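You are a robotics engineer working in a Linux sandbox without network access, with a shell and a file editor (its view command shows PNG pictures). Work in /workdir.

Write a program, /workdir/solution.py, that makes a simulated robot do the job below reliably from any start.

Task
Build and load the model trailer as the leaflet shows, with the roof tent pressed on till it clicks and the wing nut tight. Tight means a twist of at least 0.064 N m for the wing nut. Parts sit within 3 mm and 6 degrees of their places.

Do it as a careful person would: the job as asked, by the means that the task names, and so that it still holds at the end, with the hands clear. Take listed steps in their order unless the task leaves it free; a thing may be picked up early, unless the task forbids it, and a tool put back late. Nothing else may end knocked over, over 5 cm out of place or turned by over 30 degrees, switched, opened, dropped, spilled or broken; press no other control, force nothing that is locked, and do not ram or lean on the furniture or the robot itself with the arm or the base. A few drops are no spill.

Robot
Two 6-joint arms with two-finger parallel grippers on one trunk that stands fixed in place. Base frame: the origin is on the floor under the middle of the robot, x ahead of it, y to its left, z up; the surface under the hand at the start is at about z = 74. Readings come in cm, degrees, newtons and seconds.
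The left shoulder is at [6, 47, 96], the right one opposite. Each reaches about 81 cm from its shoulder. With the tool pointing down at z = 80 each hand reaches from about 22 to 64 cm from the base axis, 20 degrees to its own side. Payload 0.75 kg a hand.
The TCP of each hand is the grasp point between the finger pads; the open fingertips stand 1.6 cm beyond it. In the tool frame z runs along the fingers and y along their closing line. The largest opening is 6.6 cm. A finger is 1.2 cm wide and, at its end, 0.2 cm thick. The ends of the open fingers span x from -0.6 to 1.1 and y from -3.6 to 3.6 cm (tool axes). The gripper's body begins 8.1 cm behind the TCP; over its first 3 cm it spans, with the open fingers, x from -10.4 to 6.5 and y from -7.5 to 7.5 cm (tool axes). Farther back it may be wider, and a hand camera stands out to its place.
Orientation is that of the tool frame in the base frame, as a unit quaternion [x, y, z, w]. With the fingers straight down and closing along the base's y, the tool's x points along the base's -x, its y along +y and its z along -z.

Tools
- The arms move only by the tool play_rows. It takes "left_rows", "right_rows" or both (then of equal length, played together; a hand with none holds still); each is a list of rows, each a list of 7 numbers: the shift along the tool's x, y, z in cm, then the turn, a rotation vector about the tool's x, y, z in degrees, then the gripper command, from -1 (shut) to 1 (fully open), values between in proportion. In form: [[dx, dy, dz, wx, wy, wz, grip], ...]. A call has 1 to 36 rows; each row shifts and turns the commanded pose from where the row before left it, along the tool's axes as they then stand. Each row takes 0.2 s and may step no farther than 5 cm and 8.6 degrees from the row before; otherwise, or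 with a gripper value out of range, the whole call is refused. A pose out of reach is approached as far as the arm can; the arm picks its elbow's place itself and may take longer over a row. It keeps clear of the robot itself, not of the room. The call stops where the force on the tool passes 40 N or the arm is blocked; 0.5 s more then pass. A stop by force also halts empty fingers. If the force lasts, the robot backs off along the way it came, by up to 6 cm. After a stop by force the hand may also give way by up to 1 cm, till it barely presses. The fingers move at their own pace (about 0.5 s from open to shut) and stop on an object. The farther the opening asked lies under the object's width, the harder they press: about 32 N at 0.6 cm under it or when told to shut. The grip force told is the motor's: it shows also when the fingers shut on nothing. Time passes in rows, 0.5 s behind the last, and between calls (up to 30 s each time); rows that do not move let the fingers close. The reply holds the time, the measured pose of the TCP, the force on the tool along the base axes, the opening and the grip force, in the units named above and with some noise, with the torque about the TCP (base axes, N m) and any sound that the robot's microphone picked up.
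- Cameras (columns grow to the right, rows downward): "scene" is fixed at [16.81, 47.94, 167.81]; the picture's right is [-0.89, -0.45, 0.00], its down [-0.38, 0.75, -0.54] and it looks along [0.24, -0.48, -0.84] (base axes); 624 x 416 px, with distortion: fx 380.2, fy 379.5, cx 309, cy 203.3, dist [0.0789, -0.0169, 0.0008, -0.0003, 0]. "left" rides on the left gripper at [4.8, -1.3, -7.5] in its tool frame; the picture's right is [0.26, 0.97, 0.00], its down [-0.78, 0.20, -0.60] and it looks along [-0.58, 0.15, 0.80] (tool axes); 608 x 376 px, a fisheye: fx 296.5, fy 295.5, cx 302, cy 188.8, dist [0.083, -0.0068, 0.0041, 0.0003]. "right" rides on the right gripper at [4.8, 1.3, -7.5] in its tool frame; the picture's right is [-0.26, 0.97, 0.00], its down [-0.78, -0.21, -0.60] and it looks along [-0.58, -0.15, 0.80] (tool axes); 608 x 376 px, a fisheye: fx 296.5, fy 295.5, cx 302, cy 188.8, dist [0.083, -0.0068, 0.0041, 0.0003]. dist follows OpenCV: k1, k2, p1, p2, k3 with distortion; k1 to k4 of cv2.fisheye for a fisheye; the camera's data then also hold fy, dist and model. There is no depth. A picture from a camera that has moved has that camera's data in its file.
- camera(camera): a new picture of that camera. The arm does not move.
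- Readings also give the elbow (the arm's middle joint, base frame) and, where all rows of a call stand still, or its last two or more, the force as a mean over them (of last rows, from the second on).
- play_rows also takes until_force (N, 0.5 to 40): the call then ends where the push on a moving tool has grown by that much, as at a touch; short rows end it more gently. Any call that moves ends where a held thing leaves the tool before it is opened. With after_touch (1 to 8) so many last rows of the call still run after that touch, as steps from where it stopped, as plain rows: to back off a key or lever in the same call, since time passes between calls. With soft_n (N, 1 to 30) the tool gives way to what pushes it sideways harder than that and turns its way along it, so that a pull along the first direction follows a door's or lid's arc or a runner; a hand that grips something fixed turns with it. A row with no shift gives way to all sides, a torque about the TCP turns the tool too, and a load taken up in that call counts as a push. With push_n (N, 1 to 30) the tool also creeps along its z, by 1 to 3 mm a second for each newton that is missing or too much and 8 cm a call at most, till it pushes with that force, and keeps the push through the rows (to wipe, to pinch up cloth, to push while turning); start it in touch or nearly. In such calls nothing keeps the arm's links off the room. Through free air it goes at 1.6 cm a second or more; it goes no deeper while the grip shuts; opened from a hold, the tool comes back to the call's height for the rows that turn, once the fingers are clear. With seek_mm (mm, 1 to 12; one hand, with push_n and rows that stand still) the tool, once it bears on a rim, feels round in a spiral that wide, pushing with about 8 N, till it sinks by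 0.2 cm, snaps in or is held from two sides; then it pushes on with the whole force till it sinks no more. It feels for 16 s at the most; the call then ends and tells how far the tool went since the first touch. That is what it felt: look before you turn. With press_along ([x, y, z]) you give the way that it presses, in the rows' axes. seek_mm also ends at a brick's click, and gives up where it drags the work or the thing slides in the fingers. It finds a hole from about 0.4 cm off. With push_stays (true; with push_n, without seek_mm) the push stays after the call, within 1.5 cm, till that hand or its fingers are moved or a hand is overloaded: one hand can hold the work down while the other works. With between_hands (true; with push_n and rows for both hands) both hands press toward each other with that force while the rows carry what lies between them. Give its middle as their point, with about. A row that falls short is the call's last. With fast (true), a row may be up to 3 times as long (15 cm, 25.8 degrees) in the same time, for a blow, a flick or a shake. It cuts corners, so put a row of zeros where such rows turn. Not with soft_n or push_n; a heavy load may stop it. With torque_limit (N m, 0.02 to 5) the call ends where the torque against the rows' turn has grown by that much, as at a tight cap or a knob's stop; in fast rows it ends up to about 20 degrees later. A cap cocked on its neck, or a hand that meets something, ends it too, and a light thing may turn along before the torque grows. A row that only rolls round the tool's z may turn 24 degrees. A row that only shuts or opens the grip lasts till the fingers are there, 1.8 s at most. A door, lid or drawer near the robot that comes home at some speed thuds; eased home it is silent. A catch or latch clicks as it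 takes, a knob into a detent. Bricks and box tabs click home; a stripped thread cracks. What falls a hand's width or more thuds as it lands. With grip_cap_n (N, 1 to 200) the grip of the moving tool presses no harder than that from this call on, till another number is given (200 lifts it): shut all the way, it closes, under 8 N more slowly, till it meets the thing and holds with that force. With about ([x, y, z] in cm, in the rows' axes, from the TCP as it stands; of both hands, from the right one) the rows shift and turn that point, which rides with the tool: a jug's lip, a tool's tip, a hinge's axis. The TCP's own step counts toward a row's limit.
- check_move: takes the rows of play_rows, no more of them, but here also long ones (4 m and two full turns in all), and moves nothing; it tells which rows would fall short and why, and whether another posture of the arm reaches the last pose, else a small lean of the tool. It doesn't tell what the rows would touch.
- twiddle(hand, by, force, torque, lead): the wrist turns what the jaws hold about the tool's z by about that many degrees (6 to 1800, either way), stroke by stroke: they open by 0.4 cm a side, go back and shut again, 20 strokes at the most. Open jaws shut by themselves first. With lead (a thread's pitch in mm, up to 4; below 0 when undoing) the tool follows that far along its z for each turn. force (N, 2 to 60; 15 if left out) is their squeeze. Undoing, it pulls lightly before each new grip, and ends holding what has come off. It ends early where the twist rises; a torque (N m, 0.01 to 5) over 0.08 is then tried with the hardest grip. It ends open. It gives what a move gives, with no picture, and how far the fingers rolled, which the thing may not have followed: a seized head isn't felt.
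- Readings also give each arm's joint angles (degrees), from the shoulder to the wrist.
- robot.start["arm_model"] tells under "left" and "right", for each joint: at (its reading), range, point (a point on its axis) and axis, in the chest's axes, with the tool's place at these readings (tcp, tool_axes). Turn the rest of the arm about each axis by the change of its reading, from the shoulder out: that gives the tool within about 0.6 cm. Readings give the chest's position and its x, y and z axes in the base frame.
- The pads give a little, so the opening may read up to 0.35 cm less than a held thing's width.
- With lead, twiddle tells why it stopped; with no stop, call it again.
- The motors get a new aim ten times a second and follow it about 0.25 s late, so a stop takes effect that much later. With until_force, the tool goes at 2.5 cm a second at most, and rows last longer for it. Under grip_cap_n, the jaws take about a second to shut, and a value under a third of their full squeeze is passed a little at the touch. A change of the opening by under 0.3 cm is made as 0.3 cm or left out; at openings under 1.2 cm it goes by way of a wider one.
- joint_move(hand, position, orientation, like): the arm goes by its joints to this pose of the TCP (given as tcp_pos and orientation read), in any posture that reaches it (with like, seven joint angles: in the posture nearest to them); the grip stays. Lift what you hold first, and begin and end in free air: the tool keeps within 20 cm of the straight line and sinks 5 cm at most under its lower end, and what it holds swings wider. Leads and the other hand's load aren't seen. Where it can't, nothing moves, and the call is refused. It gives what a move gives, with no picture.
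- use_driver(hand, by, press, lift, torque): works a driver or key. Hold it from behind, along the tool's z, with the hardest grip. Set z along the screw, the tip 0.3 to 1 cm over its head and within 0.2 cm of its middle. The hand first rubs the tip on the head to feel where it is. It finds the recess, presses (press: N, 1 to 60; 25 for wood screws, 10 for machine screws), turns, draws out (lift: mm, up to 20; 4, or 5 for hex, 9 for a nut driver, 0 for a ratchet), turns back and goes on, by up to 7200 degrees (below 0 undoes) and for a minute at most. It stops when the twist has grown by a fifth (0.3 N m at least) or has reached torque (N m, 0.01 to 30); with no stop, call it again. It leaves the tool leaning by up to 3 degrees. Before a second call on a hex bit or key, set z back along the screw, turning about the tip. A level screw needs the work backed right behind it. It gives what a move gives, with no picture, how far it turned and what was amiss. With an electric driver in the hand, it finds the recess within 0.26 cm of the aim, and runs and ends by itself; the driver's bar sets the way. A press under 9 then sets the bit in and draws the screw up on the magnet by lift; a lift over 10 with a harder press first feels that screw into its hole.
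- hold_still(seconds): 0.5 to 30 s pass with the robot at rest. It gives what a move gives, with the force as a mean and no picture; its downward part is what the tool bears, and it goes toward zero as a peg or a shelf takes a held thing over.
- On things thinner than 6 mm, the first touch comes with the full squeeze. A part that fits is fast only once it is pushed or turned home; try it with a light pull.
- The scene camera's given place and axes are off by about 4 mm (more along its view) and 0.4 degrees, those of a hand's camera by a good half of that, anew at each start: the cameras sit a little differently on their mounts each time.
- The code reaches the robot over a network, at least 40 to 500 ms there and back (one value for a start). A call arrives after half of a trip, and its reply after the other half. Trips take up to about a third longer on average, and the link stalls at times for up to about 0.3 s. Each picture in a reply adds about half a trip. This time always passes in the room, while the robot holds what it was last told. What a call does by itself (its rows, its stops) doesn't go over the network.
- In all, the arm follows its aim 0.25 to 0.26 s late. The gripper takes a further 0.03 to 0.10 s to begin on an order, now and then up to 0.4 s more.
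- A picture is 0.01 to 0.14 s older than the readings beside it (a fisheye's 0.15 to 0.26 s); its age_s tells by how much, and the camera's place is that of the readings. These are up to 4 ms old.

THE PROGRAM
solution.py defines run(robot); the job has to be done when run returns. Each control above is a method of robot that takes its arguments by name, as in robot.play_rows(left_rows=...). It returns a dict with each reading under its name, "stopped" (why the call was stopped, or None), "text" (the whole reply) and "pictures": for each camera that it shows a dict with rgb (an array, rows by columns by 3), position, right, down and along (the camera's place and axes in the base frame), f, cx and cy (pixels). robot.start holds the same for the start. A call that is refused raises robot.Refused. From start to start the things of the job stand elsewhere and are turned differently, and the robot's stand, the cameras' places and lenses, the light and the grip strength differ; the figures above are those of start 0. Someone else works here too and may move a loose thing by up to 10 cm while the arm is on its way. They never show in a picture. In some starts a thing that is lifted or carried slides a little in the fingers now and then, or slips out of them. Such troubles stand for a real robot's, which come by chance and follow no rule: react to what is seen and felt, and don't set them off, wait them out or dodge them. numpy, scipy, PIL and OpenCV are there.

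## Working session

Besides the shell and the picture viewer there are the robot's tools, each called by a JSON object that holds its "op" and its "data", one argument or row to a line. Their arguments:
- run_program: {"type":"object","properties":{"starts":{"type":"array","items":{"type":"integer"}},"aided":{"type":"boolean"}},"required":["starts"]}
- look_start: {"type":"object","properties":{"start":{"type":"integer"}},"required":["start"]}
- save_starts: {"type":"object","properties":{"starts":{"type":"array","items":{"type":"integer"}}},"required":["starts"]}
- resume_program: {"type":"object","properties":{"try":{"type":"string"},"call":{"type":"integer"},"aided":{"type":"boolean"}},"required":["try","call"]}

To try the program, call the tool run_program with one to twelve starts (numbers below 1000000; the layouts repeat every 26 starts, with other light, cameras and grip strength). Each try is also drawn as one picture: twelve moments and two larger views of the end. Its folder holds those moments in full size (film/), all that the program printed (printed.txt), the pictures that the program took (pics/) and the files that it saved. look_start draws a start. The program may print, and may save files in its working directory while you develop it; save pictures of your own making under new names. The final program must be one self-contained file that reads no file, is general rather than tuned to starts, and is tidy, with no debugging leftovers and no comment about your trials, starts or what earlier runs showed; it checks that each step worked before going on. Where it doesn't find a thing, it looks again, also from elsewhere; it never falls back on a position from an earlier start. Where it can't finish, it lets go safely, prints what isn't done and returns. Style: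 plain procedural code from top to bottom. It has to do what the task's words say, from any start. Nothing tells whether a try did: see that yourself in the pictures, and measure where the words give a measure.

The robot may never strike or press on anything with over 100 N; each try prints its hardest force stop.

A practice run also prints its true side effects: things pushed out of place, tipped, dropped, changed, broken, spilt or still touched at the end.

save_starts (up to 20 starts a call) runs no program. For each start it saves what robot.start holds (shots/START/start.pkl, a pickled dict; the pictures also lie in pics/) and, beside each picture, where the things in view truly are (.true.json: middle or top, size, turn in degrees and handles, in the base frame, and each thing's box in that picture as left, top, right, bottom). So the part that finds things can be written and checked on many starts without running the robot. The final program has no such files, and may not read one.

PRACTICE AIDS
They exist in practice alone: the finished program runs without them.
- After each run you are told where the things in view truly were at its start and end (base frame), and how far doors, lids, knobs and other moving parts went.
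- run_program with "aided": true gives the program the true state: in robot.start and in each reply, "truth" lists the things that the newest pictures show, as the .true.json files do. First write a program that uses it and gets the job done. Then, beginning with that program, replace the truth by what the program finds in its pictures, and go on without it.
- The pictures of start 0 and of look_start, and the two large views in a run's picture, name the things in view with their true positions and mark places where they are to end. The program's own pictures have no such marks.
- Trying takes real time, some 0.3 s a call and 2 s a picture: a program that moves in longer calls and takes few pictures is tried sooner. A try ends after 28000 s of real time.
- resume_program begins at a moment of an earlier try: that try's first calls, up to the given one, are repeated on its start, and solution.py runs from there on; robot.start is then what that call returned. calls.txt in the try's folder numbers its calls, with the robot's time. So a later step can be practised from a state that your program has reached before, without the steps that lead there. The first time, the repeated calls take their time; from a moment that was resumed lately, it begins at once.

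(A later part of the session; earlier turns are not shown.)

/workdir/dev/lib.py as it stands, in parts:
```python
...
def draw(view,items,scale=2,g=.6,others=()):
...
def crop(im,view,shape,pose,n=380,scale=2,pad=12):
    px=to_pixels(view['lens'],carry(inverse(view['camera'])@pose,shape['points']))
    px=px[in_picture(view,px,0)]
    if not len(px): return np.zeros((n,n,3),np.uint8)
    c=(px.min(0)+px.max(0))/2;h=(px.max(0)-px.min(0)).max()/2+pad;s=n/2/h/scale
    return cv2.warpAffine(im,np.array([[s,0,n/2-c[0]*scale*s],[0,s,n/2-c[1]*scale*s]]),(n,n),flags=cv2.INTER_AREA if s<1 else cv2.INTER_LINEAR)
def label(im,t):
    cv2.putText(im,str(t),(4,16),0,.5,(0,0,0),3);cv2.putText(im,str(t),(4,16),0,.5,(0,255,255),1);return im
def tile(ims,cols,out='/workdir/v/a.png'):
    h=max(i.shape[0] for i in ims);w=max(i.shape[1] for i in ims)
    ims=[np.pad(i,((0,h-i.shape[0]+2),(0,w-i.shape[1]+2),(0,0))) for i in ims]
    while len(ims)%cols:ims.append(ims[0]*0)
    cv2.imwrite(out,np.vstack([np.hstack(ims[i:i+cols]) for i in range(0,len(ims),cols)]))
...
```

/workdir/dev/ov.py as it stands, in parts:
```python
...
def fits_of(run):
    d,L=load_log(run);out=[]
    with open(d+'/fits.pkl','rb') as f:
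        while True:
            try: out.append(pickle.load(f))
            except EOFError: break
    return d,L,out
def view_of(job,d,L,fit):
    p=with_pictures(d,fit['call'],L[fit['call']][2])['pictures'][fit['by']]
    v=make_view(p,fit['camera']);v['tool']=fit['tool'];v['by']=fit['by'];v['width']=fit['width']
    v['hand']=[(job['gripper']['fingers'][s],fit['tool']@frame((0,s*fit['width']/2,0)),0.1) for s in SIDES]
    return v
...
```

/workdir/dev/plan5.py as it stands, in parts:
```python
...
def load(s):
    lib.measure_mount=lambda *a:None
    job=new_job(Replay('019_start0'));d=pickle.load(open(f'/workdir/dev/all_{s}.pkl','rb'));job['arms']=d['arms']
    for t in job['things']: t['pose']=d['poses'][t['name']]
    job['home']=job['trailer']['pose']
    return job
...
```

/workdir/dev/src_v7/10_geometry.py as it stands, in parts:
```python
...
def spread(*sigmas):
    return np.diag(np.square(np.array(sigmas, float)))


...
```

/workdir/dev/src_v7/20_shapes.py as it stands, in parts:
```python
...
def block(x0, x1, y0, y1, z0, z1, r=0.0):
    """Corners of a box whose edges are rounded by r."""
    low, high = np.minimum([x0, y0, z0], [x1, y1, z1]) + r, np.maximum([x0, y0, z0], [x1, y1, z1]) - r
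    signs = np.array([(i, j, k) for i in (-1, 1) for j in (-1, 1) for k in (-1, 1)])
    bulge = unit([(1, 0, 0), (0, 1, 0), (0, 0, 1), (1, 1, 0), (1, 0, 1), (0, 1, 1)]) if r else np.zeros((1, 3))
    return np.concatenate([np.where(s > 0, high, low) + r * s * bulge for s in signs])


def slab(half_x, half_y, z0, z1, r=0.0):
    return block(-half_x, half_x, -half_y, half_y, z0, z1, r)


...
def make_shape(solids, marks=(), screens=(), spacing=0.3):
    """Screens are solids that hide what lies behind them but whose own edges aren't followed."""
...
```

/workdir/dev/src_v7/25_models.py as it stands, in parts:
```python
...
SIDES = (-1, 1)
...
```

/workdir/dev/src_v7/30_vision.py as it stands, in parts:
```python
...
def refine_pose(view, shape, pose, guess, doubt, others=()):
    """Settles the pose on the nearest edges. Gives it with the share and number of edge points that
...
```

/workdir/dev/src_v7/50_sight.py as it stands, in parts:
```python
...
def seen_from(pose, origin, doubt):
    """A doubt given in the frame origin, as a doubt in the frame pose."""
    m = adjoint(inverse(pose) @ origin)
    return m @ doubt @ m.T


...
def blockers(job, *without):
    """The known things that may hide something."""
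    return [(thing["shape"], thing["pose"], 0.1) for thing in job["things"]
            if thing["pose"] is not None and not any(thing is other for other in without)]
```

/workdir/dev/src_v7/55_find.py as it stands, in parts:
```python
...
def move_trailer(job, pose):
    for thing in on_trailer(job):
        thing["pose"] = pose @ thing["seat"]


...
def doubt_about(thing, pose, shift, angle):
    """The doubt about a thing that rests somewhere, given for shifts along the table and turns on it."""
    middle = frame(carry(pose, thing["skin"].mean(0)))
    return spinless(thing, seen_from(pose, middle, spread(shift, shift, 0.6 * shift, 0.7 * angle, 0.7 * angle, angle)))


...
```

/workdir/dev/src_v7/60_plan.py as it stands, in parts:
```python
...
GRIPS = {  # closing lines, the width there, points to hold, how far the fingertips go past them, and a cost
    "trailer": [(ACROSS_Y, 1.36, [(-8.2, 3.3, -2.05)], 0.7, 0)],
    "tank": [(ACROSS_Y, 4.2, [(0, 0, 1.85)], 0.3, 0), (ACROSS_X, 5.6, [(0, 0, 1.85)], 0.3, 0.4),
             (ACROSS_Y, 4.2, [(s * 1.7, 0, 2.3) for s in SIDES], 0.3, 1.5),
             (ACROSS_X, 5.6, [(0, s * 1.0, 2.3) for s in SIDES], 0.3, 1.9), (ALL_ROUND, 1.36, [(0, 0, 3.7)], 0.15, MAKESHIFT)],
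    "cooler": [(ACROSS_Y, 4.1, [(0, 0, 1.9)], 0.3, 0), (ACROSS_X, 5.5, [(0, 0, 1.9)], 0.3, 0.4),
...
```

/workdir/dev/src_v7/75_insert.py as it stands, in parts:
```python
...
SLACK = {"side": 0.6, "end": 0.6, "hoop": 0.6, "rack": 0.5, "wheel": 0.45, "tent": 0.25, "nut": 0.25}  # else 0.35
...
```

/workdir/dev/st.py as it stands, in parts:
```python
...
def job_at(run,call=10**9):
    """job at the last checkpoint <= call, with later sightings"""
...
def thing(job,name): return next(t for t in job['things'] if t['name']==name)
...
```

```bash
cd /workdir/dev; cat > r3.py <<'EOF'
from st import *
R=pickle.load(open('/tmp/r2a.pkl','rb'))+pickle.load(open('/tmp/r2b.pkl','rb'))
bad=lambda r:(r['run']=='030_start160' and r['name']=='can 2') or (r['run']=='030_start168' and r['name']=='tank 1' and r['call']>700)
for r in R: r['miss']=max(r['aside']*min(1,0.35/SLACK.get(r['kind'],0.35)),r['high'])
for k in GRIPS:
    G=[r for r in R if r['kind']==k and not bad(r)]
    if not G: continue
    a=lambda key:np.array([r[key] for r in G])
    print(k,len(G),'m0',np.percentile(a('m0'),(1,5,25,50)),'gain',np.percentile(a('m')-a('m0'),(50,90,99)),'miss',np.percentile(a('miss'),(50,90,99)),'sd',np.percentile(a('sd'),(10,50,90)),
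      'alarm',sum((a('m')-a('m0')>0.12)&(a('miss')>0.35)&(a('m')>0.7)), 'absent',sum((a('m')<0.4)&(a('n0')>40)))
for r in R:
    if bad(r) or (r['m']-r['m0']>0.12 and r['miss']>0.35 and r['m']>0.7): print('BAD' if bad(r) else '   ',r['run'],r['call'],r['name'],f"{r['m0']:.2f}/{r['n0']:.0f} -> {r['m']:.2f}/{r['n']:.0f} aside {r['aside']:.2f} high {r['high']:.2f} sd {r['sd']:.2f}",r['tw'],r['eye'].round(0),r['held'])
EOF
python3 r3.py
```

```text
tank 455 m0 [0.45 0.72 0.84 0.88] gain [0.01 0.05 0.14] miss [0.09 0.19 0.4 ] sd [0.06 0.11 0.25] alarm 3 absent 4
cooler 451 m0 [0.48 0.62 0.73 0.81] gain [0.03 0.12 0.21] miss [0.12 0.24 0.42] sd [0.07 0.12 0.29] alarm 3 absent 1
chest 279 m0 [0.15 0.57 0.7  0.78] gain [0.05 0.18 0.33] miss [0.2  0.31 0.48] sd [0.09 0.19 0.32] alarm 7 absent 1
can 414 m0 [0.54 0.62 0.74 0.8 ] gain [0.03 0.11 0.21] miss [0.1  0.19 0.39] sd [0.1  0.2  0.33] alarm 3 absent 0
bottle 173 m0 [0.45 0.54 0.69 0.75] gain [0.05 0.12 0.21] miss [0.1  0.23 0.34] sd [0.13 0.19 0.32] alarm 0 absent 0
mudguard 818 m0 [0.5  0.64 0.75 0.82] gain [0.01 0.08 0.23] miss [0.1  0.22 0.36] sd [0.12 0.24 0.46] alarm 2 absent 0
side 546 m0 [0.26 0.62 0.78 0.84] gain [0.01 0.07 0.3 ] miss [0.08 0.25 0.54] sd [0.15 0.31 0.54] alarm 4 absent 10
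end 246 m0 [0.57 0.64 0.78 0.82] gain [0.02 0.08 0.28] miss [0.08 0.15 0.21] sd [0.18 0.31 0.46] alarm 0 absent 0
hoop 196 m0 [0.47 0.53 0.63 0.73] gain [0.02 0.1  0.18] miss [0.14 0.34 0.45] sd [0.2  0.33 0.64] alarm 0 absent 0
rack 113 m0 [0.64 0.68 0.74 0.79] gain [0.   0.02 0.03] miss [0.1  0.21 0.31] sd [0.03 0.05 0.09] alarm 0 absent 0
wheel 73 m0 [0.53 0.57 0.67 0.79] gain [0.02 0.1  0.17] miss [0.08 0.15 0.18] sd [0.04 0.07 0.09] alarm 0 absent 0
tent 40 m0 [0.64 0.69 0.73 0.78] gain [0.02 0.09 0.12] miss [0.2  0.28 0.3 ] sd [0.07 0.12 0.16] alarm 0 absent 0
BAD 030_start160 527 can 2 0.42/78 -> 0.77/61 aside 0.43 high 0.48 sd 0.07 [-0.41 -0.02  0.21 -0.36  9.27  0.91] [-4.  4. 13.] 1
BAD 030_start160 535 can 2 0.26/48 -> 0.94/50 aside 0.40 high 0.44 sd 0.09 [-0.37 -0.06  0.15  0.64  9.93  0.47] [-4.  4. 11.] 1
BAD 030_start160 543 can 2 0.42/39 -> 0.58/26 aside 0.35 high 0.32 sd 0.27 [-0.13 -0.32  0.11 -2.38  6.47  0.54] [-15.  20.  17.] 1
BAD 030_start160 556 can 2 0.29/70 -> 0.88/54 aside 0.39 high 0.44 sd 0.08 [-0.36 -0.04  0.15  0.54 10.03  0.79] [-4.  4. 11.] 1
BAD 030_start160 581 can 2 0.55/73 -> 0.85/64 aside 0.38 high 0.42 sd 0.11 [-0.36 -0.08  0.15 -0.71  9.21  0.91] [-4.  5. 18.] 1
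BAD 030_start160 595 can 2 0.52/77 -> 0.85/60 aside 0.34 high 0.48 sd 0.07 [-0.32 -0.06  0.26 -1.    7.21  0.92] [ 3. -1. 13.] 1
BAD 030_start160 607 can 2 0.56/78 -> 0.73/59 aside 0.37 high 0.47 sd 0.04 [-0.35  0.08  0.26  0.61  6.98 -0.06] [ 3. -1. 11.] 1
BAD 030_start160 612 can 2 0.67/57 -> 0.91/50 aside 0.18 high 0.42 sd 0.12 [-0.15  0.06  0.29  1.03  4.25  0.91] [ 3. -0. 17.] 1
BAD 030_start160 632 can 2 0.39/59 -> 0.77/45 aside 0.46 high 0.40 sd 0.22 [-0.33 -0.17  0.15  0.45  8.44  5.25] [-2. 15.  9.] 1
BAD 030_start160 638 can 2 0.40/60 -> 0.74/45 aside 0.47 high 0.42 sd 0.20 [-0.34 -0.14  0.16  0.6   8.53  6.03] [-2. 15.  9.] 1
BAD 030_start160 684 can 2 0.51/54 -> 0.78/46 aside 0.32 high 0.32 sd 0.19 [-0.25 -0.13  0.13 -1.92  5.94  2.55] [-1. 10. 21.] 1
BAD 030_start160 740 can 2 0.40/40 -> 0.78/31 aside 0.38 high 0.43 sd 0.32 [-0.34 -0.1   0.19  0.13  8.2   1.82] [-0. 21.  8.] 1
BAD 030_start160 765 can 2 0.46/53 -> 0.78/41 aside 0.32 high 0.35 sd 0.14 [-0.31 -0.05  0.13 -2.09  6.79  0.33] [-4.  4. 16.] 1
BAD 030_start160 772 can 2 0.78/65 -> 0.89/59 aside 0.37 high 0.28 sd 0.16 [-0.36 -0.02  0.08  0.67  6.51  1.37] [10.  2. 20.] 1
BAD 030_start160 778 can 2 0.43/27 -> 0.87/25 aside 0.21 high 0.28 sd 0.21 [-0.18 -0.09  0.08 -1.17  6.26  0.02] [-5.  4. 13.] 1
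BAD 030_start160 831 can 2 0.77/53 -> 0.92/50 aside 0.12 high 0.18 sd 0.23 [-0.02 -0.1   0.06 -1.92  3.41  0.66] [-4.  3. 23.] 1
BAD 030_start160 836 can 2 0.67/60 -> 0.90/53 aside 0.26 high 0.28 sd 0.19 [-0.23 -0.09  0.07 -1.15  7.07  1.  ] [-4.  6. 22.] 1
BAD 030_start160 837 can 2 0.81/54 -> 0.92/53 aside 0.37 high 0.34 sd 0.18 [-0.35 -0.06  0.15 -0.6   6.41  0.62] [11.  1. 22.] 1
BAD 030_start160 881 can 2 0.49/64 -> 0.87/51 aside 0.35 high 0.28 sd 0.19 [-0.31 -0.13  0.03 -1.35  8.08  1.33] [-4. 10. 24.] 1
BAD 030_start160 883 can 2 0.48/39 -> 0.82/36 aside 0.39 high 0.36 sd 0.15 [-0.33 -0.17  0.12 -0.98  7.93  1.66] [-1. 11. 16.] 1
BAD 030_start160 896 can 2 0.61/22 -> 0.82/16 aside 0.12 high 0.18 sd 0.31 [ 0.03 -0.11  0.09 -1.42  2.7   0.28] [-21.   8.  21.] 1
BAD 030_start160 903 can 2 0.36/37 -> 0.52/15 aside 0.13 high -0.05 sd 0.40 [-0.13 -0.02 -0.12 -3.37  1.1  -0.09] [-12.  20.  11.] 1
BAD 030_start160 918 can 2 0.43/40 -> 0.58/22 aside 0.30 high 0.06 sd 0.36 [-0.29 -0.01 -0.11 -2.58  5.09  0.08] [-12.  20.  11.] 1
BAD 030_start160 979 can 2 0.73/61 -> 0.72/41 aside 0.14 high 0.06 sd 0.19 [-0.12  0.04 -0.03  0.74  2.81  1.04] [ 4.  2. 24.] 1
BAD 030_start160 1047 can 2 0.51/31 -> 0.82/27 aside 0.50 high 0.34 sd 0.24 [-0.48 -0.02  0.07 -1.41  9.03  0.31] [  5. -10.  19.] 1
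BAD 030_start160 1082 can 2 0.60/46 -> 0.75/35 aside 0.22 high 0.04 sd 0.24 [ 0.11 -0.04 -0.01 -0.84  1.5   3.8 ] [ 2.  9. 28.] 1
    030_start158 626 cooler 1 0.60/77 -> 0.78/61 aside 0.39 high 0.21 sd 0.13 [ 0.06 -0.28  0.15  0.05  1.12  1.8 ] [  5. -11.  10.] 1
    030_start159 558 chest 1 0.70/70 -> 0.88/69 aside 0.12 high 0.43 sd 0.18 [-0.12 -0.01  0.36  1.06  0.98 -0.16] [-4. -2. 21.] 1
    030_start159 622 chest 1 0.71/75 -> 0.91/67 aside 0.17 high 0.39 sd 0.13 [-0.16 -0.01  0.31  1.4   0.78 -0.41] [-4. -2. 16.] 1
    030_start161 660 can 1 0.74/66 -> 0.91/60 aside 0.36 high -0.03 sd 0.10 [ 0.02 -0.34 -0.07 -2.97 -0.21 -0.54] [-2.  8. 13.] 1
    030_start161 848 can 2 0.54/22 -> 0.78/13 aside 0.55 high -0.24 sd 0.40 [-0.2  -0.43 -0.25 -0.88 -0.01 -2.86] [  9. -19.  11.] 1
    030_start161 865 chest 1 0.68/81 -> 0.83/70 aside 0.15 high 0.45 sd 0.14 [ 0.13  0.06  0.39 -1.1  -0.5   0.3 ] [ 5.  3. 18.] 1
    030_start162 1260 can 1 0.78/36 -> 0.91/32 aside 0.39 high 0.06 sd 0.26 [ 0.01  0.36 -0.05  7.04  0.47  1.13] [  1. -13.  11.] 1
    030_start163 466 tank 1 0.62/58 -> 0.74/45 aside 0.37 high 0.17 sd 0.35 [ 0.07  0.2   0.09  0.26 -1.47 -2.97] [-28.   8.  10.] 1
    030_start163 639 side 1 0.68/133 -> 0.91/118 aside 0.96 high -0.04 sd 0.13 [-0.08  0.59 -0.12 17.18  0.34 -0.53] [ 6. 21. 10.] 1
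    030_start168 548 tank 1 0.62/67 -> 0.74/47 aside 0.60 high -0.01 sd 0.31 [-0.02  0.15 -0.04  0.54  0.22 -8.24] [-18.   6.   7.] 1
BAD 030_start168 711 tank 1 0.09/60 -> 0.14/8 aside 0.64 high 0.21 sd 0.39 [ 0.25  0.27 -0.02  1.93 -3.66 -5.24] [-13.  20.  18.] 1
BAD 030_start168 782 tank 1 0.72/85 -> 0.90/75 aside 0.37 high 0.30 sd 0.15 [-0.07 -0.33  0.07 -5.2   1.26 -0.49] [ 3.  2. 18.] 1
BAD 030_start168 794 tank 1 0.65/40 -> 0.90/36 aside 0.41 high 0.36 sd 0.32 [ 0.27 -0.17  0.14 -3.23 -2.73 -1.96] [ -5. -14.  14.] 1
BAD 030_start168 800 tank 1 0.76/34 -> 0.85/29 aside 0.48 high 0.34 sd 0.28 [ 0.04 -0.46  0.15 -5.   -0.42  0.38] [ -5. -14.  13.] 1
BAD 030_start168 801 tank 1 0.27/200 -> 0.87/132 aside 0.51 high 0.46 sd 0.04 [ 0.02 -0.49  0.19 -7.2   0.59  0.04] [-7.  3. 12.] 1
BAD 030_start168 825 tank 1 0.67/136 -> 0.91/123 aside 0.45 high 0.41 sd 0.13 [ 0.07 -0.43  0.11 -6.88 -1.42  0.02] [ -5. -14.  18.] 1
BAD 030_start168 836 tank 1 0.87/137 -> 0.95/128 aside 0.50 high 0.57 sd 0.11 [ 0.06 -0.49  0.32 -6.9  -0.44 -0.02] [ 3.  2. 22.] 1
BAD 030_start168 843 tank 1 0.55/91 -> 0.87/83 aside 0.54 high 0.47 sd 0.15 [-0.02 -0.47  0.21 -6.26  1.31 -1.21] [16. 15. 14.] 1
    030_start168 843 side 2 0.52/55 -> 0.89/49 aside 0.78 high -0.08 sd 0.34 [ -0.1   -0.46  -0.14 -14.43   0.27   0.4 ] [ 21. -22.  14.] 1
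BAD 030_start168 880 tank 1 0.75/116 -> 0.90/103 aside 0.36 high 0.36 sd 0.10 [ 0.07 -0.34  0.15 -4.91 -1.15 -0.04] [ 3.  3. 18.] 1
BAD 030_start168 887 tank 1 0.73/108 -> 0.91/99 aside 0.49 high 0.57 sd 0.09 [ 0.09 -0.47  0.3  -6.57 -1.15  0.09] [ 3.  2. 16.] 1
BAD 030_start168 894 tank 1 0.82/140 -> 0.93/125 aside 0.49 high 0.68 sd 0.14 [ 0.08 -0.47  0.4  -6.94 -0.96  0.05] [ 1.  2. 23.] 1
BAD 030_start168 907 tank 1 0.67/111 -> 0.90/97 aside 0.48 high 0.46 sd 0.17 [ 0.12 -0.45  0.15 -6.61 -1.87 -0.24] [ -4. -14.  21.] 1
BAD 030_start168 913 tank 1 0.70/136 -> 0.90/120 aside 0.48 high 0.43 sd 0.14 [ 0.09 -0.45  0.14 -6.64 -1.48 -0.19] [ -5. -13.  20.] 1
BAD 030_start168 914 tank 1 0.42/127 -> 0.82/116 aside 0.67 high 0.58 sd 0.09 [-0.26 -0.57  0.33 -7.14 -0.18  0.59] [-16.  -2.  11.] 1
BAD 030_start168 963 tank 1 0.68/134 -> 0.90/119 aside 0.48 high 0.45 sd 0.14 [ 0.09 -0.46  0.17 -6.54 -1.41 -0.22] [ -5. -14.  19.] 1
BAD 030_start168 985 tank 1 0.78/139 -> 0.84/115 aside 0.45 high 0.60 sd 0.13 [ 0.01 -0.43  0.35 -6.36  0.82 -0.11] [ 2.  1. 22.] 1
BAD 030_start168 989 tank 1 0.70/127 -> 0.94/121 aside 0.50 high 0.48 sd 0.13 [ 0.09 -0.47  0.19 -6.68 -1.44 -0.21] [ -5. -13.  17.] 1
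BAD 030_start168 1010 tank 1 0.73/119 -> 0.95/115 aside 0.49 high 0.51 sd 0.11 [ 0.03 -0.47  0.26 -6.13 -1.    0.08] [ -4. -13.  16.] 1
BAD 030_start168 1017 tank 1 0.73/124 -> 0.90/110 aside 0.45 high 0.40 sd 0.16 [ 0.14 -0.4   0.11 -6.28 -1.83 -0.34] [ -4. -13.  23.] 1
    030_start168 1201 mudguard 1 0.70/26 -> 0.88/21 aside 0.51 high 0.33 sd 0.30 [-0.03 -0.21  0.1  -5.67 -0.97 -3.26] [  8. -12.  22.] 1
    030_start164 397 tank 1 0.62/69 -> 0.84/78 aside 0.96 high 0.42 sd 0.29 [-0.25  0.41  0.08  0.91  6.81 -9.29] [-18.   7.   7.] 1
    030_start164 397 side 1 0.68/51 -> 0.99/34 aside 0.68 high -0.19 sd 0.48 [ 0.13 -0.2  -0.25 -3.18  0.75 -4.17] [-13. -24.   7.] 1
    030_start164 507 cooler 1 0.59/74 -> 0.76/58 aside 0.50 high 0.16 sd 0.13 [ 0.11 -0.39  0.1  -0.26  1.2   1.77] [  4. -11.  10.] 1
    030_start165 571 chest 1 0.78/85 -> 0.91/76 aside 0.05 high 0.39 sd 0.15 [-0.    0.01  0.22 -5.04 -0.28 -0.29] [-1. 14. 21.] 1
    030_start166 627 cooler 1 0.56/63 -> 0.77/49 aside 0.40 high 0.18 sd 0.14 [ 0.12 -0.3   0.13  0.73  0.63  1.31] [  4. -11.  10.] 1
    030_start166 645 chest 1 0.68/86 -> 0.87/73 aside 0.06 high 0.41 sd 0.15 [ 0.02  0.01  0.21 -5.66  0.56 -0.44] [ 1. 14. 21.] 1
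    030_start166 669 chest 1 0.69/88 -> 0.91/77 aside 0.08 high 0.37 sd 0.13 [ 0.01  0.03  0.19 -5.13  0.64 -0.3 ] [ 1. 13. 19.] 1
    030_start166 771 chest 1 0.47/97 -> 0.71/74 aside 0.24 high 0.61 sd 0.14 [ 0.22 -0.06  0.47  1.44 -2.04 -0.47] [ 5. -5. 22.] 1
    030_start169 492 side 1 0.14/27 -> 0.76/46 aside 0.28 high 1.12 sd 0.52 [-0.29  0.1   0.33  3.69 -7.99  0.59] [ 9. 26.  7.] 1
    030_start169 941 mudguard 1 0.28/85 -> 0.84/62 aside 0.83 high 0.09 sd 0.20 [-0.79  0.04 -0.22 -0.53  3.36  1.15] [-9. -5. 21.] 1
```

```bash
cd /workdir/dev; cat > r4.py <<'EOF'
from ov import *
ims=[]
for run,call,name in eval(sys.argv[1]):
    run='030_start%d'%run
    d,L,F=fits_of(run);job=job_at(run,40)
    f=next(f for f in F if f['call']==call and f['label']=='trailer');v=view_of(job,d,L,f)
    for t in job['things']: t['pose'],t['seat']=f['things'][t['name']]
    move_trailer(job,f['pose']);p=thing(job,name);g=p['pose'];o=blockers(job,p)
    f0=refine_pose(v,p['shape'],g,g,doubt_about(p,g,0.04,0.5),o)
    ims.append(label(crop(draw(v,[(p['shape'],f0['pose'])],5,others=o),v,p['shape'],g,600,5),f'{run} {call} {name} {f0["match"]:.2f}'))
tile(ims,3)
EOF
python3 r4.py "[(166,771,'chest 1'),(166,645,'chest 1'),(159,622,'chest 1'),(161,865,'chest 1'),(166,627,'cooler 1'),(164,507,'cooler 1')]"
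```

```text
(no output)
```

View /workdir/v/a.png

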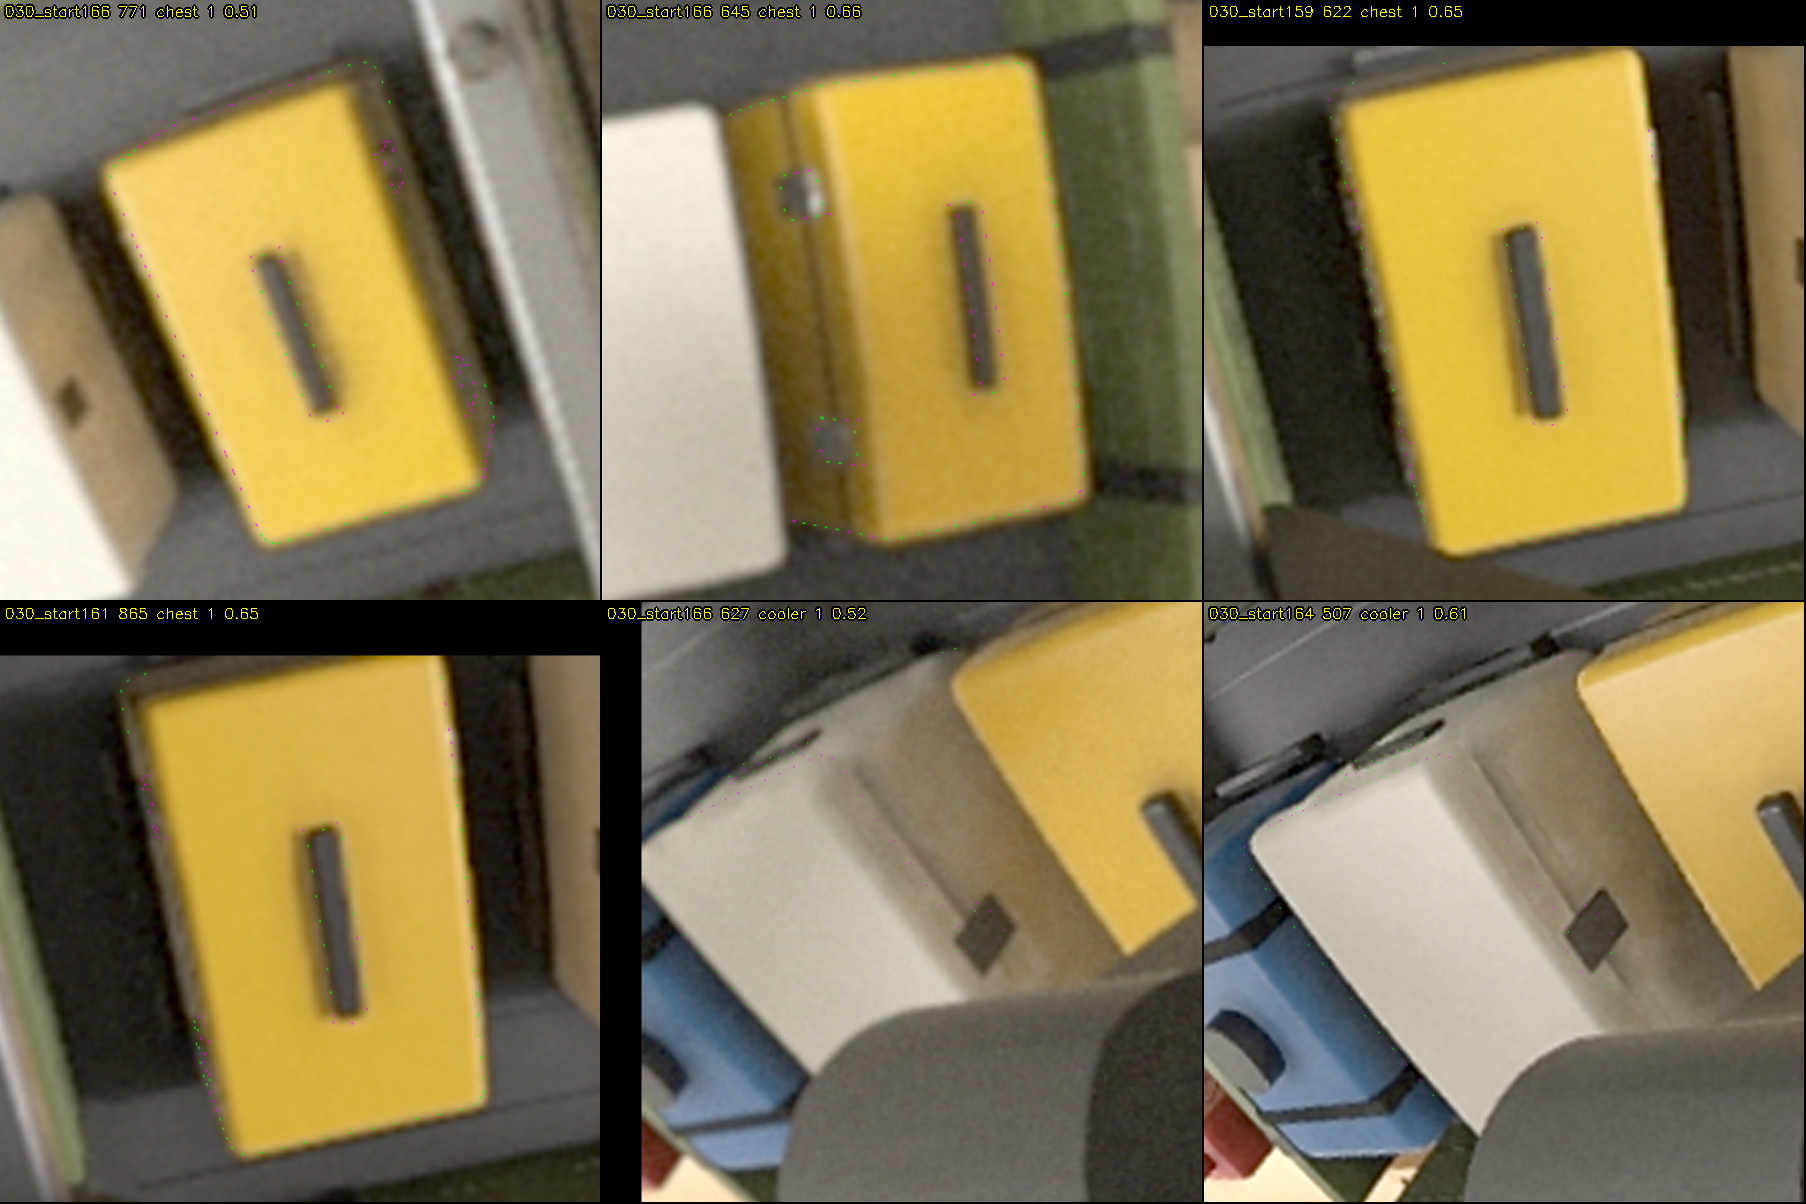

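```bash
cd /workdir/dev; python3 -c "
import json,glob
t=json.load(open(glob.glob('/workdir/shots/0/pics/*scene*.true.json')[0]))
for x in (t if isinstance(t,list) else t.get('things',t)): print(x)" | cut -c1-220 | grep -i "chest\|cool\|can\|tank\|bottle"
cat > r5.py <<'EOF'
from ov import *
R=pickle.load(open('/tmp/r2a.pkl','rb'))+pickle.load(open('/tmp/r2b.pkl','rb'))
kind=sys.argv[1];rng=np.random.default_rng(0)
R=[r for r in R if r['kind']==kind and r['n0']>60 and np.linalg.norm(r['eye'])<22 and r['run'][-3:] not in('160','168')]
R=[R[i] for i in rng.permutation(len(R))[:45]];S=[]
for run in sorted({r['run'] for r in R}):
    d,L,F=fits_of(run);job=job_at(run,40)
    for r in R:
        if r['run']!=run: continue
        f=next(f for f in F if f['call']==r['call'] and f['label']=='trailer');v=view_of(job,d,L,f)
        for t in job['things']: t['pose'],t['seat']=f['things'][t['name']]
        move_trailer(job,f['pose']);p=thing(job,r['name']);S.append((v,p['pose'],blockers(job,p),dict(p)))
def chest(q):
    solids=[slab(q['x'],q['y'],0,q['top'],q['bev']),slab(q['hx'],q['hy'],q['h0'],q['h1'])]
    solids+=[block(t*q['l0'],t*q['l1'],s*1.6,s*q['ly'],q['z0'],q['z1']) for s in SIDES for t in SIDES]
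    return solids,[],[]
def cooler(q):
    solids=[slab(q['x'],q['y'],0,2.85,q['bev']),slab(q['X'],q['Y'],q['l0'],q['top'],q['Bev'])]
    solids+=[block(s*2.6,s*q['gx'],-q['g'],q['g'],q['g0'],q['g1']) for s in SIDES]
    solids+=[block(-q['la'],q['la'],s*1.9,s*q['ly'],q['z0'],q['z1']) for s in SIDES]
    return solids,[],[]
q={'chest':dict(top=2.78,x=2.9,y=1.7,bev=.22,hx=1.2,hy=.2,h0=2.75,h1=3.05,l0=1.31,l1=1.89,ly=1.76,z0=1.5,z1=2.4),
   'cooler':dict(top=3.42,x=2.7,y=2.0,bev=.25,X=2.75,Y=2.05,l0=2.78,Bev=.16,gx=2.76,g=.85,g0=2.0,g1=2.3,la=.3,ly=2.1,z0=2.4,z1=3.1)}[kind]
def score(q):
    sh=make_shape(*globals()[kind](q),0.3)
    return np.mean([refine_pose(v,sh,g,g,seen_from(g,g,spread(.07,.07,.03,.3,.3,1)),o)['match'] for v,g,o,p in S])
best=score(q);print(best,flush=True)
for step in (0.08,0.04):
    for k in q:
        for s in (1,-1):
            moved=False
            while True:
                c={**q,k:q[k]+s*step};m=score(c)
                if m>best+0.002: q,best,moved=c,m,True
                else: break
            if moved: break
    print(step,round(best,3),{k:round(v,2) for k,v in q.items()},flush=True)
EOF
(python3 r5.py cooler > /tmp/r5b.txt 2>&1 &); time python3 r5.py chest; sleep 20; cat /tmp/r5b.txt; sed -n 1,94p ../src/20_shapes.py
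```

```text
{'name': 'model water tank', 'centre': [66.6, 27.2, 75.9], 'size': [4.2, 5.6, 3.9], 'yaw': -46.0, 'tilt': 0, 'foot_top_z': [74.0, 77.9], 'box': [157, 249, 185, 273]}
{'name': 'model cool box', 'centre': [57.0, 22.7, 76.6], 'size': [4.1, 5.5, 3.4], 'yaw': -90.0, 'tilt': 0, 'foot_top_z': [74.9, 78.3], 'box': [197, 247, 226, 273]}
{'name': 'model tool chest', 'centre': [57.0, 15.4, 76.4], 'size': [3.4, 5.8, 3.1], 'yaw': -90.0, 'tilt': 0, 'foot_top_z': [74.9, 78.0], 'box': [214, 227, 241, 249]}
{'name': 'model gas bottle', 'centre': [34.8, 15.7, 77.1], 'size': [2.2, 2.2, 4.4], 'yaw': -174.0, 'tilt': 0, 'foot_top_z': [74.9, 79.3], 'box': [296, 267, 305, 281]}
{'name': 'model fuel can', 'centre': [49.0, 30.7, 77.1], 'size': [3.4, 1.6, 4.5], 'yaw': -90.0, 'tilt': 0, 'foot_top_z': [74.9, 79.4], 'box': [212, 292, 227, 311]}
{'name': 'model fuel can', 'centre': [49.0, 23.9, 77.1], 'size': [3.4, 1.6, 4.5], 'yaw': -90.0, 'tilt': 0, 'foot_top_z': [74.9, 79.4], 'box': [228, 268, 243, 287]}
0.730483294533324
0.7659267073073938
Traceback (most recent call last):
  File "/workdir/dev/r5.py", line 33, in <module>
    c={**q,k:q[k]+s*step};m=score(c)
                            ~~~~~^^^
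  File "/workdir/dev/r5.py", line 25, in score
    sh=make_shape(*globals()[kind](q),0.3)
  File "/workdir/src/20_shapes.py", line 55, in make_shape
    hull = ConvexHull(points)
  File "scipy/spatial/_qhull.pyx", line 2492, in scipy.spatial._qhull.ConvexHull.__init__
  File "scipy/spatial/_qhull.pyx", line 356, in scipy.spatial._qhull._Qhull.__init__
scipy.spatial._qhull.QhullError: QH6154 Qhull precision error: Initial simplex is flat (facet 3 is coplanar with the interior point)

While executing:  | qhull i Qt
Options selected for Qhull 2020.2.r 2020/08/31:
  run-id 1927199895  incidence  Qtriangulate  _pre-merge  _zero-centrum
  _max-width 1.7  Error-roundoff 3.6e-15  _one-merge 2.5e-14
  _near-inside 1.3e-13  Visible-distance 7.2e-15  U-max-coplanar 7.2e-15
  Width-outside 1.4e-14  _wide-facet 4.3e-14  _maxoutside 2.9e-14

The input to qhull appears to be less than 3 dimensional, or a
computation has overflowed.

Qhull could not construct a clearly convex simplex from points:
- p1(v4):  -2.6 -0.85   2.3
- p2(v3):  -2.6  0.85     2
- p4(v2):  -2.6 -0.85     2
- p0(v1):  -2.6 -0.85     2

The center point is coplanar with a facet, or a vertex is coplanar
with a neighboring facet.  The maximum round off error for
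computing distances is 3.6e-15.  The center point, facets and distances
to the center point are as follows:

center point     -2.6   -0.425    2.075

facet p2 p4 p0 distance= -0.075
facet p1 p4 p0 distance= -0.42
facet p1 p2 p0 distance=    0
facet p1 p2 p4 distance= -1.5e-16

These points either have a maximum or minimum x-coordinate, or
they maximize the determinant for k coordinates.  Trial points
are first selected from points that maximize a coordinate.

The min and max coordinates for each dimension are:
  0:      -2.6  -2.225e-308  difference=  2.6
  1:     -0.85      0.85  difference=  1.7
  2:         2       2.3  difference=  0.3

If the input should be full dimensional, you have several options that
may determine an initial simplex:
  - use 'QJ'  to joggle the input and make it full dimensional
  - use 'QbB' to scale the points to the unit cube
  - use 'QR0' to randomly rotate the input for different maximum points
  - use 'Qs'  to search all points for the initial simplex
  - use 'En'  to specify a maximum roundoff error less than 3.6e-15.
  - trace execution with 'T3' to see the determinant for each point.

If the input is lower dimensional:
  - use 'QJ' to joggle the input and make it full dimensional
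  - use 'Qbk:0Bk:0' to delete coordinate k from the input.  You should
    pick the coordinate with the least range.  The hull will have the
    correct topology.
  - determine the flat containing the points, rotate the points
    into a coordinate plane, and delete the other coordinates.
  - add one or more points to make the input full dimensional.

# ---------------------------------------------------------------------------------------------
# Shapes: each is a set of convex solids and painted outlines, with points along its edges.
# ---------------------------------------------------------------------------------------------


def block(x0, x1, y0, y1, z0, z1, r=0.0):
    """Corners of a box whose edges are rounded by r."""
    low, high = np.minimum([x0, y0, z0], [x1, y1, z1]) + r, np.maximum([x0, y0, z0], [x1, y1, z1]) - r
    signs = np.array([(i, j, k) for i in (-1, 1) for j in (-1, 1) for k in (-1, 1)])
    bulge = unit([(1, 0, 0), (0, 1, 0), (0, 0, 1), (1, 1, 0), (1, 0, 1), (0, 1, 1)]) if r else np.zeros((1, 3))
    return np.concatenate([np.where(s > 0, high, low) + r * s * bulge for s in signs])


def slab(half_x, half_y, z0, z1, r=0.0):
    return block(-half_x, half_x, -half_y, half_y, z0, z1, r)


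def ring(x, y, z, radius, n=16):
    a = np.arange(n) * 2 * np.pi / n
    return np.c_[x + radius * np.cos(a), y + radius * np.sin(a), np.full(n, z)]


def lathe(x, y, profile, n=16):
    """A solid of revolution from (radius, height) pairs."""
    return np.concatenate([ring(x, y, z, radius, n) for radius, z in profile])


def peg(x, y, z, length, radius=0.25):
    return lathe(x, y, [(radius, z), (radius, z + 0.65 * length), (0.3 * radius, z + length)], 10)


def strut(a, b, width, z0, z1):
    side = unit([a[1] - b[1], b[0] - a[0]]) * width / 2
    return np.array([(*(np.array(p) + s * side), z) for p in (a, b) for s in (-1, 1) for z in (z0, z1)])


def circle_mark(x, y, z, radius, n=12):
    points = ring(x, y, z, radius / np.cos(np.pi / n) ** 0.67, n)
    return np.vstack([points, points[:1]]), (0, 0, 1)


def strap_marks(x, width, half_y, z0, z1):
    """Both borders of a strap that runs up one side of a body, over its top and down again."""
    marks = []
    for at in (x - width / 2, x + width / 2):
        marks.append((np.array([(at, -half_y, z1), (at, half_y, z1)]), (0, 0, 1)))
        marks += [(np.array([(at, s * half_y, z0), (at, s * half_y, z1)]), (0, s, 0)) for s in (-1, 1)]
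    return marks


def make_shape(solids, marks=(), screens=(), spacing=0.3):
    """Screens are solids that hide what lies behind them but whose own edges aren't followed."""
    planes, edges, base = [], [], 0
    for index, points in enumerate([*solids, *screens]):
        hull = ConvexHull(points)
        planes.append(np.unique(hull.equations.round(5), axis=0))
        if index >= len(solids):
            continue
        for i, (corners, others) in enumerate(zip(hull.simplices, hull.neighbors)):
            for k, j in enumerate(others):
                n1, n2 = hull.equations[i, :3], hull.equations[j, :3]
                if j > i and n1 @ n2 < 0.9998:
                    edges.append((*(base + np.delete(corners, k)), *n1, *n2, n1 @ n2 < 0.62))
        base += len(points)
    for points, normal in marks:
        edges += [(base + i, base + i + 1, *normal, *normal, True) for i in range(len(points) - 1)]
        base += len(points)
    corners = np.concatenate([*solids, *(points for points, _ in marks)])
    edges = np.array(edges, float)
    ends = edges[:, :2].astype(int)
    lengths = np.linalg.norm(corners[ends[:, 1]] - corners[ends[:, 0]], axis=1)
    counts = np.maximum(1, np.round(lengths / spacing)).astype(int)
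    which = np.repeat(np.arange(len(edges)), counts)
    share = np.concatenate([(np.arange(n) + 0.5) / n for n in counts])[:, None]
    a, b = corners[ends[which, 0]], corners[ends[which, 1]]
    bodies = [*solids, *screens]
    middles = np.array([(points.min(0) + points.max(0)) / 2 for points in bodies])
    radii = np.array([np.linalg.norm(points - middle, axis=1).max() for points, middle in zip(bodies, middles)])
    return {"points": a + share * (b - a), "steps": (b - a) / counts[which, None], "sharp": edges[which, 8] > 0,
            "normals": edges[which, 2:8].reshape(-1, 2, 3), "planes": planes, "solids": bodies,
            "middles": middles, "radii": radii}


def joined(members):
    """One shape out of several, each given with its pose."""
    whole = {"planes": [planes @ inverse(pose) for shape, pose in members for planes in shape["planes"]],
             "solids": [carry(pose, solid) for shape, pose in members for solid in shape["solids"]]}
    for key in ("points", "middles"):
        whole[key] = np.concatenate([carry(pose, shape[key]) for shape, pose in members])
    for key in ("steps", "normals"):
        whole[key] = np.concatenate([shape[key] @ pose[:3, :3].T for shape, pose in members])
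    for key in ("sharp", "radii"):
        whole[key] = np.concatenate([shape[key] for shape, _ in members])
    return wholeTraceback (most recent call last):
  File "/workdir/dev/r5.py", line 33, in <module>
    c={**q,k:q[k]+s*step};m=score(c)
                            ~~~~~^^^
  File "/workdir/dev/r5.py", line 25, in score
    sh=make_shape(*globals()[kind](q),0.3)
  File "/workdir/src/20_shapes.py", line 55, in make_shape
    hull = ConvexHull(points)
  File "scipy/spatial/_qhull.pyx", line 2492, in scipy.spatial._qhull.ConvexHull.__init__
  File "scipy/spatial/_qhull.pyx", line 356, in scipy.spatial._qhull._Qhull.__init__
scipy.spatial._qhull.QhullError: QH6154 Qhull precision error: Initial simplex is flat (facet 2 is coplanar with the interior point)

While executing:  | qhull i Qt
Options selected for Qhull 2020.2.r 2020/08/31:
  run-id 1927250316  incidence  Qtriangulate  _pre-merge  _zero-centrum
  _max-width 0.9  Error-roundoff 3.3e-15  _one-merge 2.3e-14
  _near-inside 1.2e-13  Visible-distance 6.7e-15  U-max-coplanar 6.7e-15
  Width-outside 1.3e-14  _wide-facet 4e-14  _maxoutside 2.7e-14

The input to qhull appears to be less than 3 dimensional, or a
computation has overflowed.

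Qhull could not construct a clearly convex simplex from points:
- p1(v4):  -1.9  -1.6   2.4
- p2(v3):  -1.9  -1.6   1.5
- p4(v2):  -1.3  -1.6   1.5
- p0(v1):  -1.9  -1.6   1.5

The center point is coplanar with a facet, or a vertex is coplanar
with a neighboring facet.  The maximum round off error for
computing distances is 3.3e-15.  The center point, facets and distances
to the center point are as follows:

center point   -1.745     -1.6    1.725

facet p2 p4 p0 distance= -0.23
facet p1 p4 p0 distance=    0
facet p1 p2 p0 distance= -0.15
facet p1 p2 p4 distance= -2.4e-16

These points either have a maximum or minimum x-coordinate, or
they maximize the determinant for k coordinates.  Trial points
are first selected from points that maximize a coordinate.

The min and max coordinates for each dimension are:
  0:     -1.89  -2.225e-308  difference= 1.89
  1:      -1.6  -2.225e-308  difference=  1.6
  2:       1.5       2.4  difference=  0.9

If the input should be full dimensional, you have several options that
may determine an initial simplex:
  - use 'QJ'  to joggle the input and make it full dimensional
  - use 'QbB' to scale the points to the unit cube
  - use 'QR0' to randomly rotate the input for different maximum points
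  - use 'Qs'  to search all points for the initial simplex
  - use 'En'  to specify a maximum roundoff error less than 3.3e-15.
  - trace execution with 'T3' to see the determinant for each point.

If the input is lower dimensional:
  - use 'QJ' to joggle the input and make it full dimensional
  - use 'Qbk:0Bk:0' to delete coordinate k from the input.  You should
    pick the coordinate with the least range.  The hull will have the
    correct topology.
  - determine the flat containing the points, rotate the points
    into a coordinate plane, and delete the other coordinates.
  - add one or more points to make the input full dimensional.


real	0m29.280s
user	0m28.599s
sys	0m0.476s
```

```bash
cd /workdir/dev; sed -i "s/    for k in q:/    for k in [k for k in q if k not in ('ly','gx','h0')]:/; s/^for step in (0.08,0.04):/for step in (0.08,0.04,0.02):/" r5.py; sed -i "s/c={\*\*q,k:q\[k\]+s\*step};m=score(c)/c={**q,k:q[k]+s*step};m=score(c) if c[k]>0.03 and abs(c[k]-q0[k])<0.25 else 0/; s/^best=score(q);/q0=q;best=score(q);/" r5.py; (python3 r5.py cooler > /tmp/r5b.txt 2>&1 &); time python3 r5.py chest; sleep 30; cat /tmp/r5b.txt
```

```text
0.730483294533324
0.08 0.842 {'top': 2.94, 'x': 2.9, 'y': 1.7, 'bev': 0.22, 'hx': 1.2, 'hy': 0.2, 'h0': 2.75, 'h1': 2.97, 'l0': 1.31, 'l1': 1.89, 'ly': 1.76, 'z0': 1.58, 'z1': 2.32}
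0.04 0.848 {'top': 2.9, 'x': 2.86, 'y': 1.7, 'bev': 0.22, 'hx': 1.2, 'hy': 0.2, 'h0': 2.75, 'h1': 2.97, 'l0': 1.31, 'l1': 1.89, 'ly': 1.76, 'z0': 1.58, 'z1': 2.32}
0.02 0.869 {'top': 2.9, 'x': 2.86, 'y': 1.72, 'bev': 0.22, 'hx': 1.18, 'hy': 0.2, 'h0': 2.75, 'h1': 2.97, 'l0': 1.31, 'l1': 1.89, 'ly': 1.76, 'z0': 1.58, 'z1': 2.32}
0.7659267073073938
0.08 0.819 {'top': 3.5, 'x': 2.7, 'y': 2.0, 'bev': 0.33, 'X': 2.75, 'Y': 2.05, 'l0': 2.78, 'Bev': 0.16, 'gx': 2.76, 'g': 0.77, 'g0': 1.84, 'g1': 2.38, 'la': 0.3, 'ly': 2.1, 'z0': 2.32, 'z1': 3.18}
0.04 0.819 {'top': 3.5, 'x': 2.7, 'y': 2.0, 'bev': 0.33, 'X': 2.75, 'Y': 2.05, 'l0': 2.78, 'Bev': 0.16, 'gx': 2.76, 'g': 0.77, 'g0': 1.84, 'g1': 2.38, 'la': 0.3, 'ly': 2.1, 'z0': 2.32, 'z1': 3.18}
0.02 0.819 {'top': 3.5, 'x': 2.7, 'y': 2.0, 'bev': 0.33, 'X': 2.75, 'Y': 2.05, 'l0': 2.78, 'Bev': 0.16, 'gx': 2.76, 'g': 0.77, 'g0': 1.84, 'g1': 2.38, 'la': 0.3, 'ly': 2.1, 'z0': 2.32, 'z1': 3.18}
real	0m49.411s
user	0m48.816s
sys	0m0.406s
```

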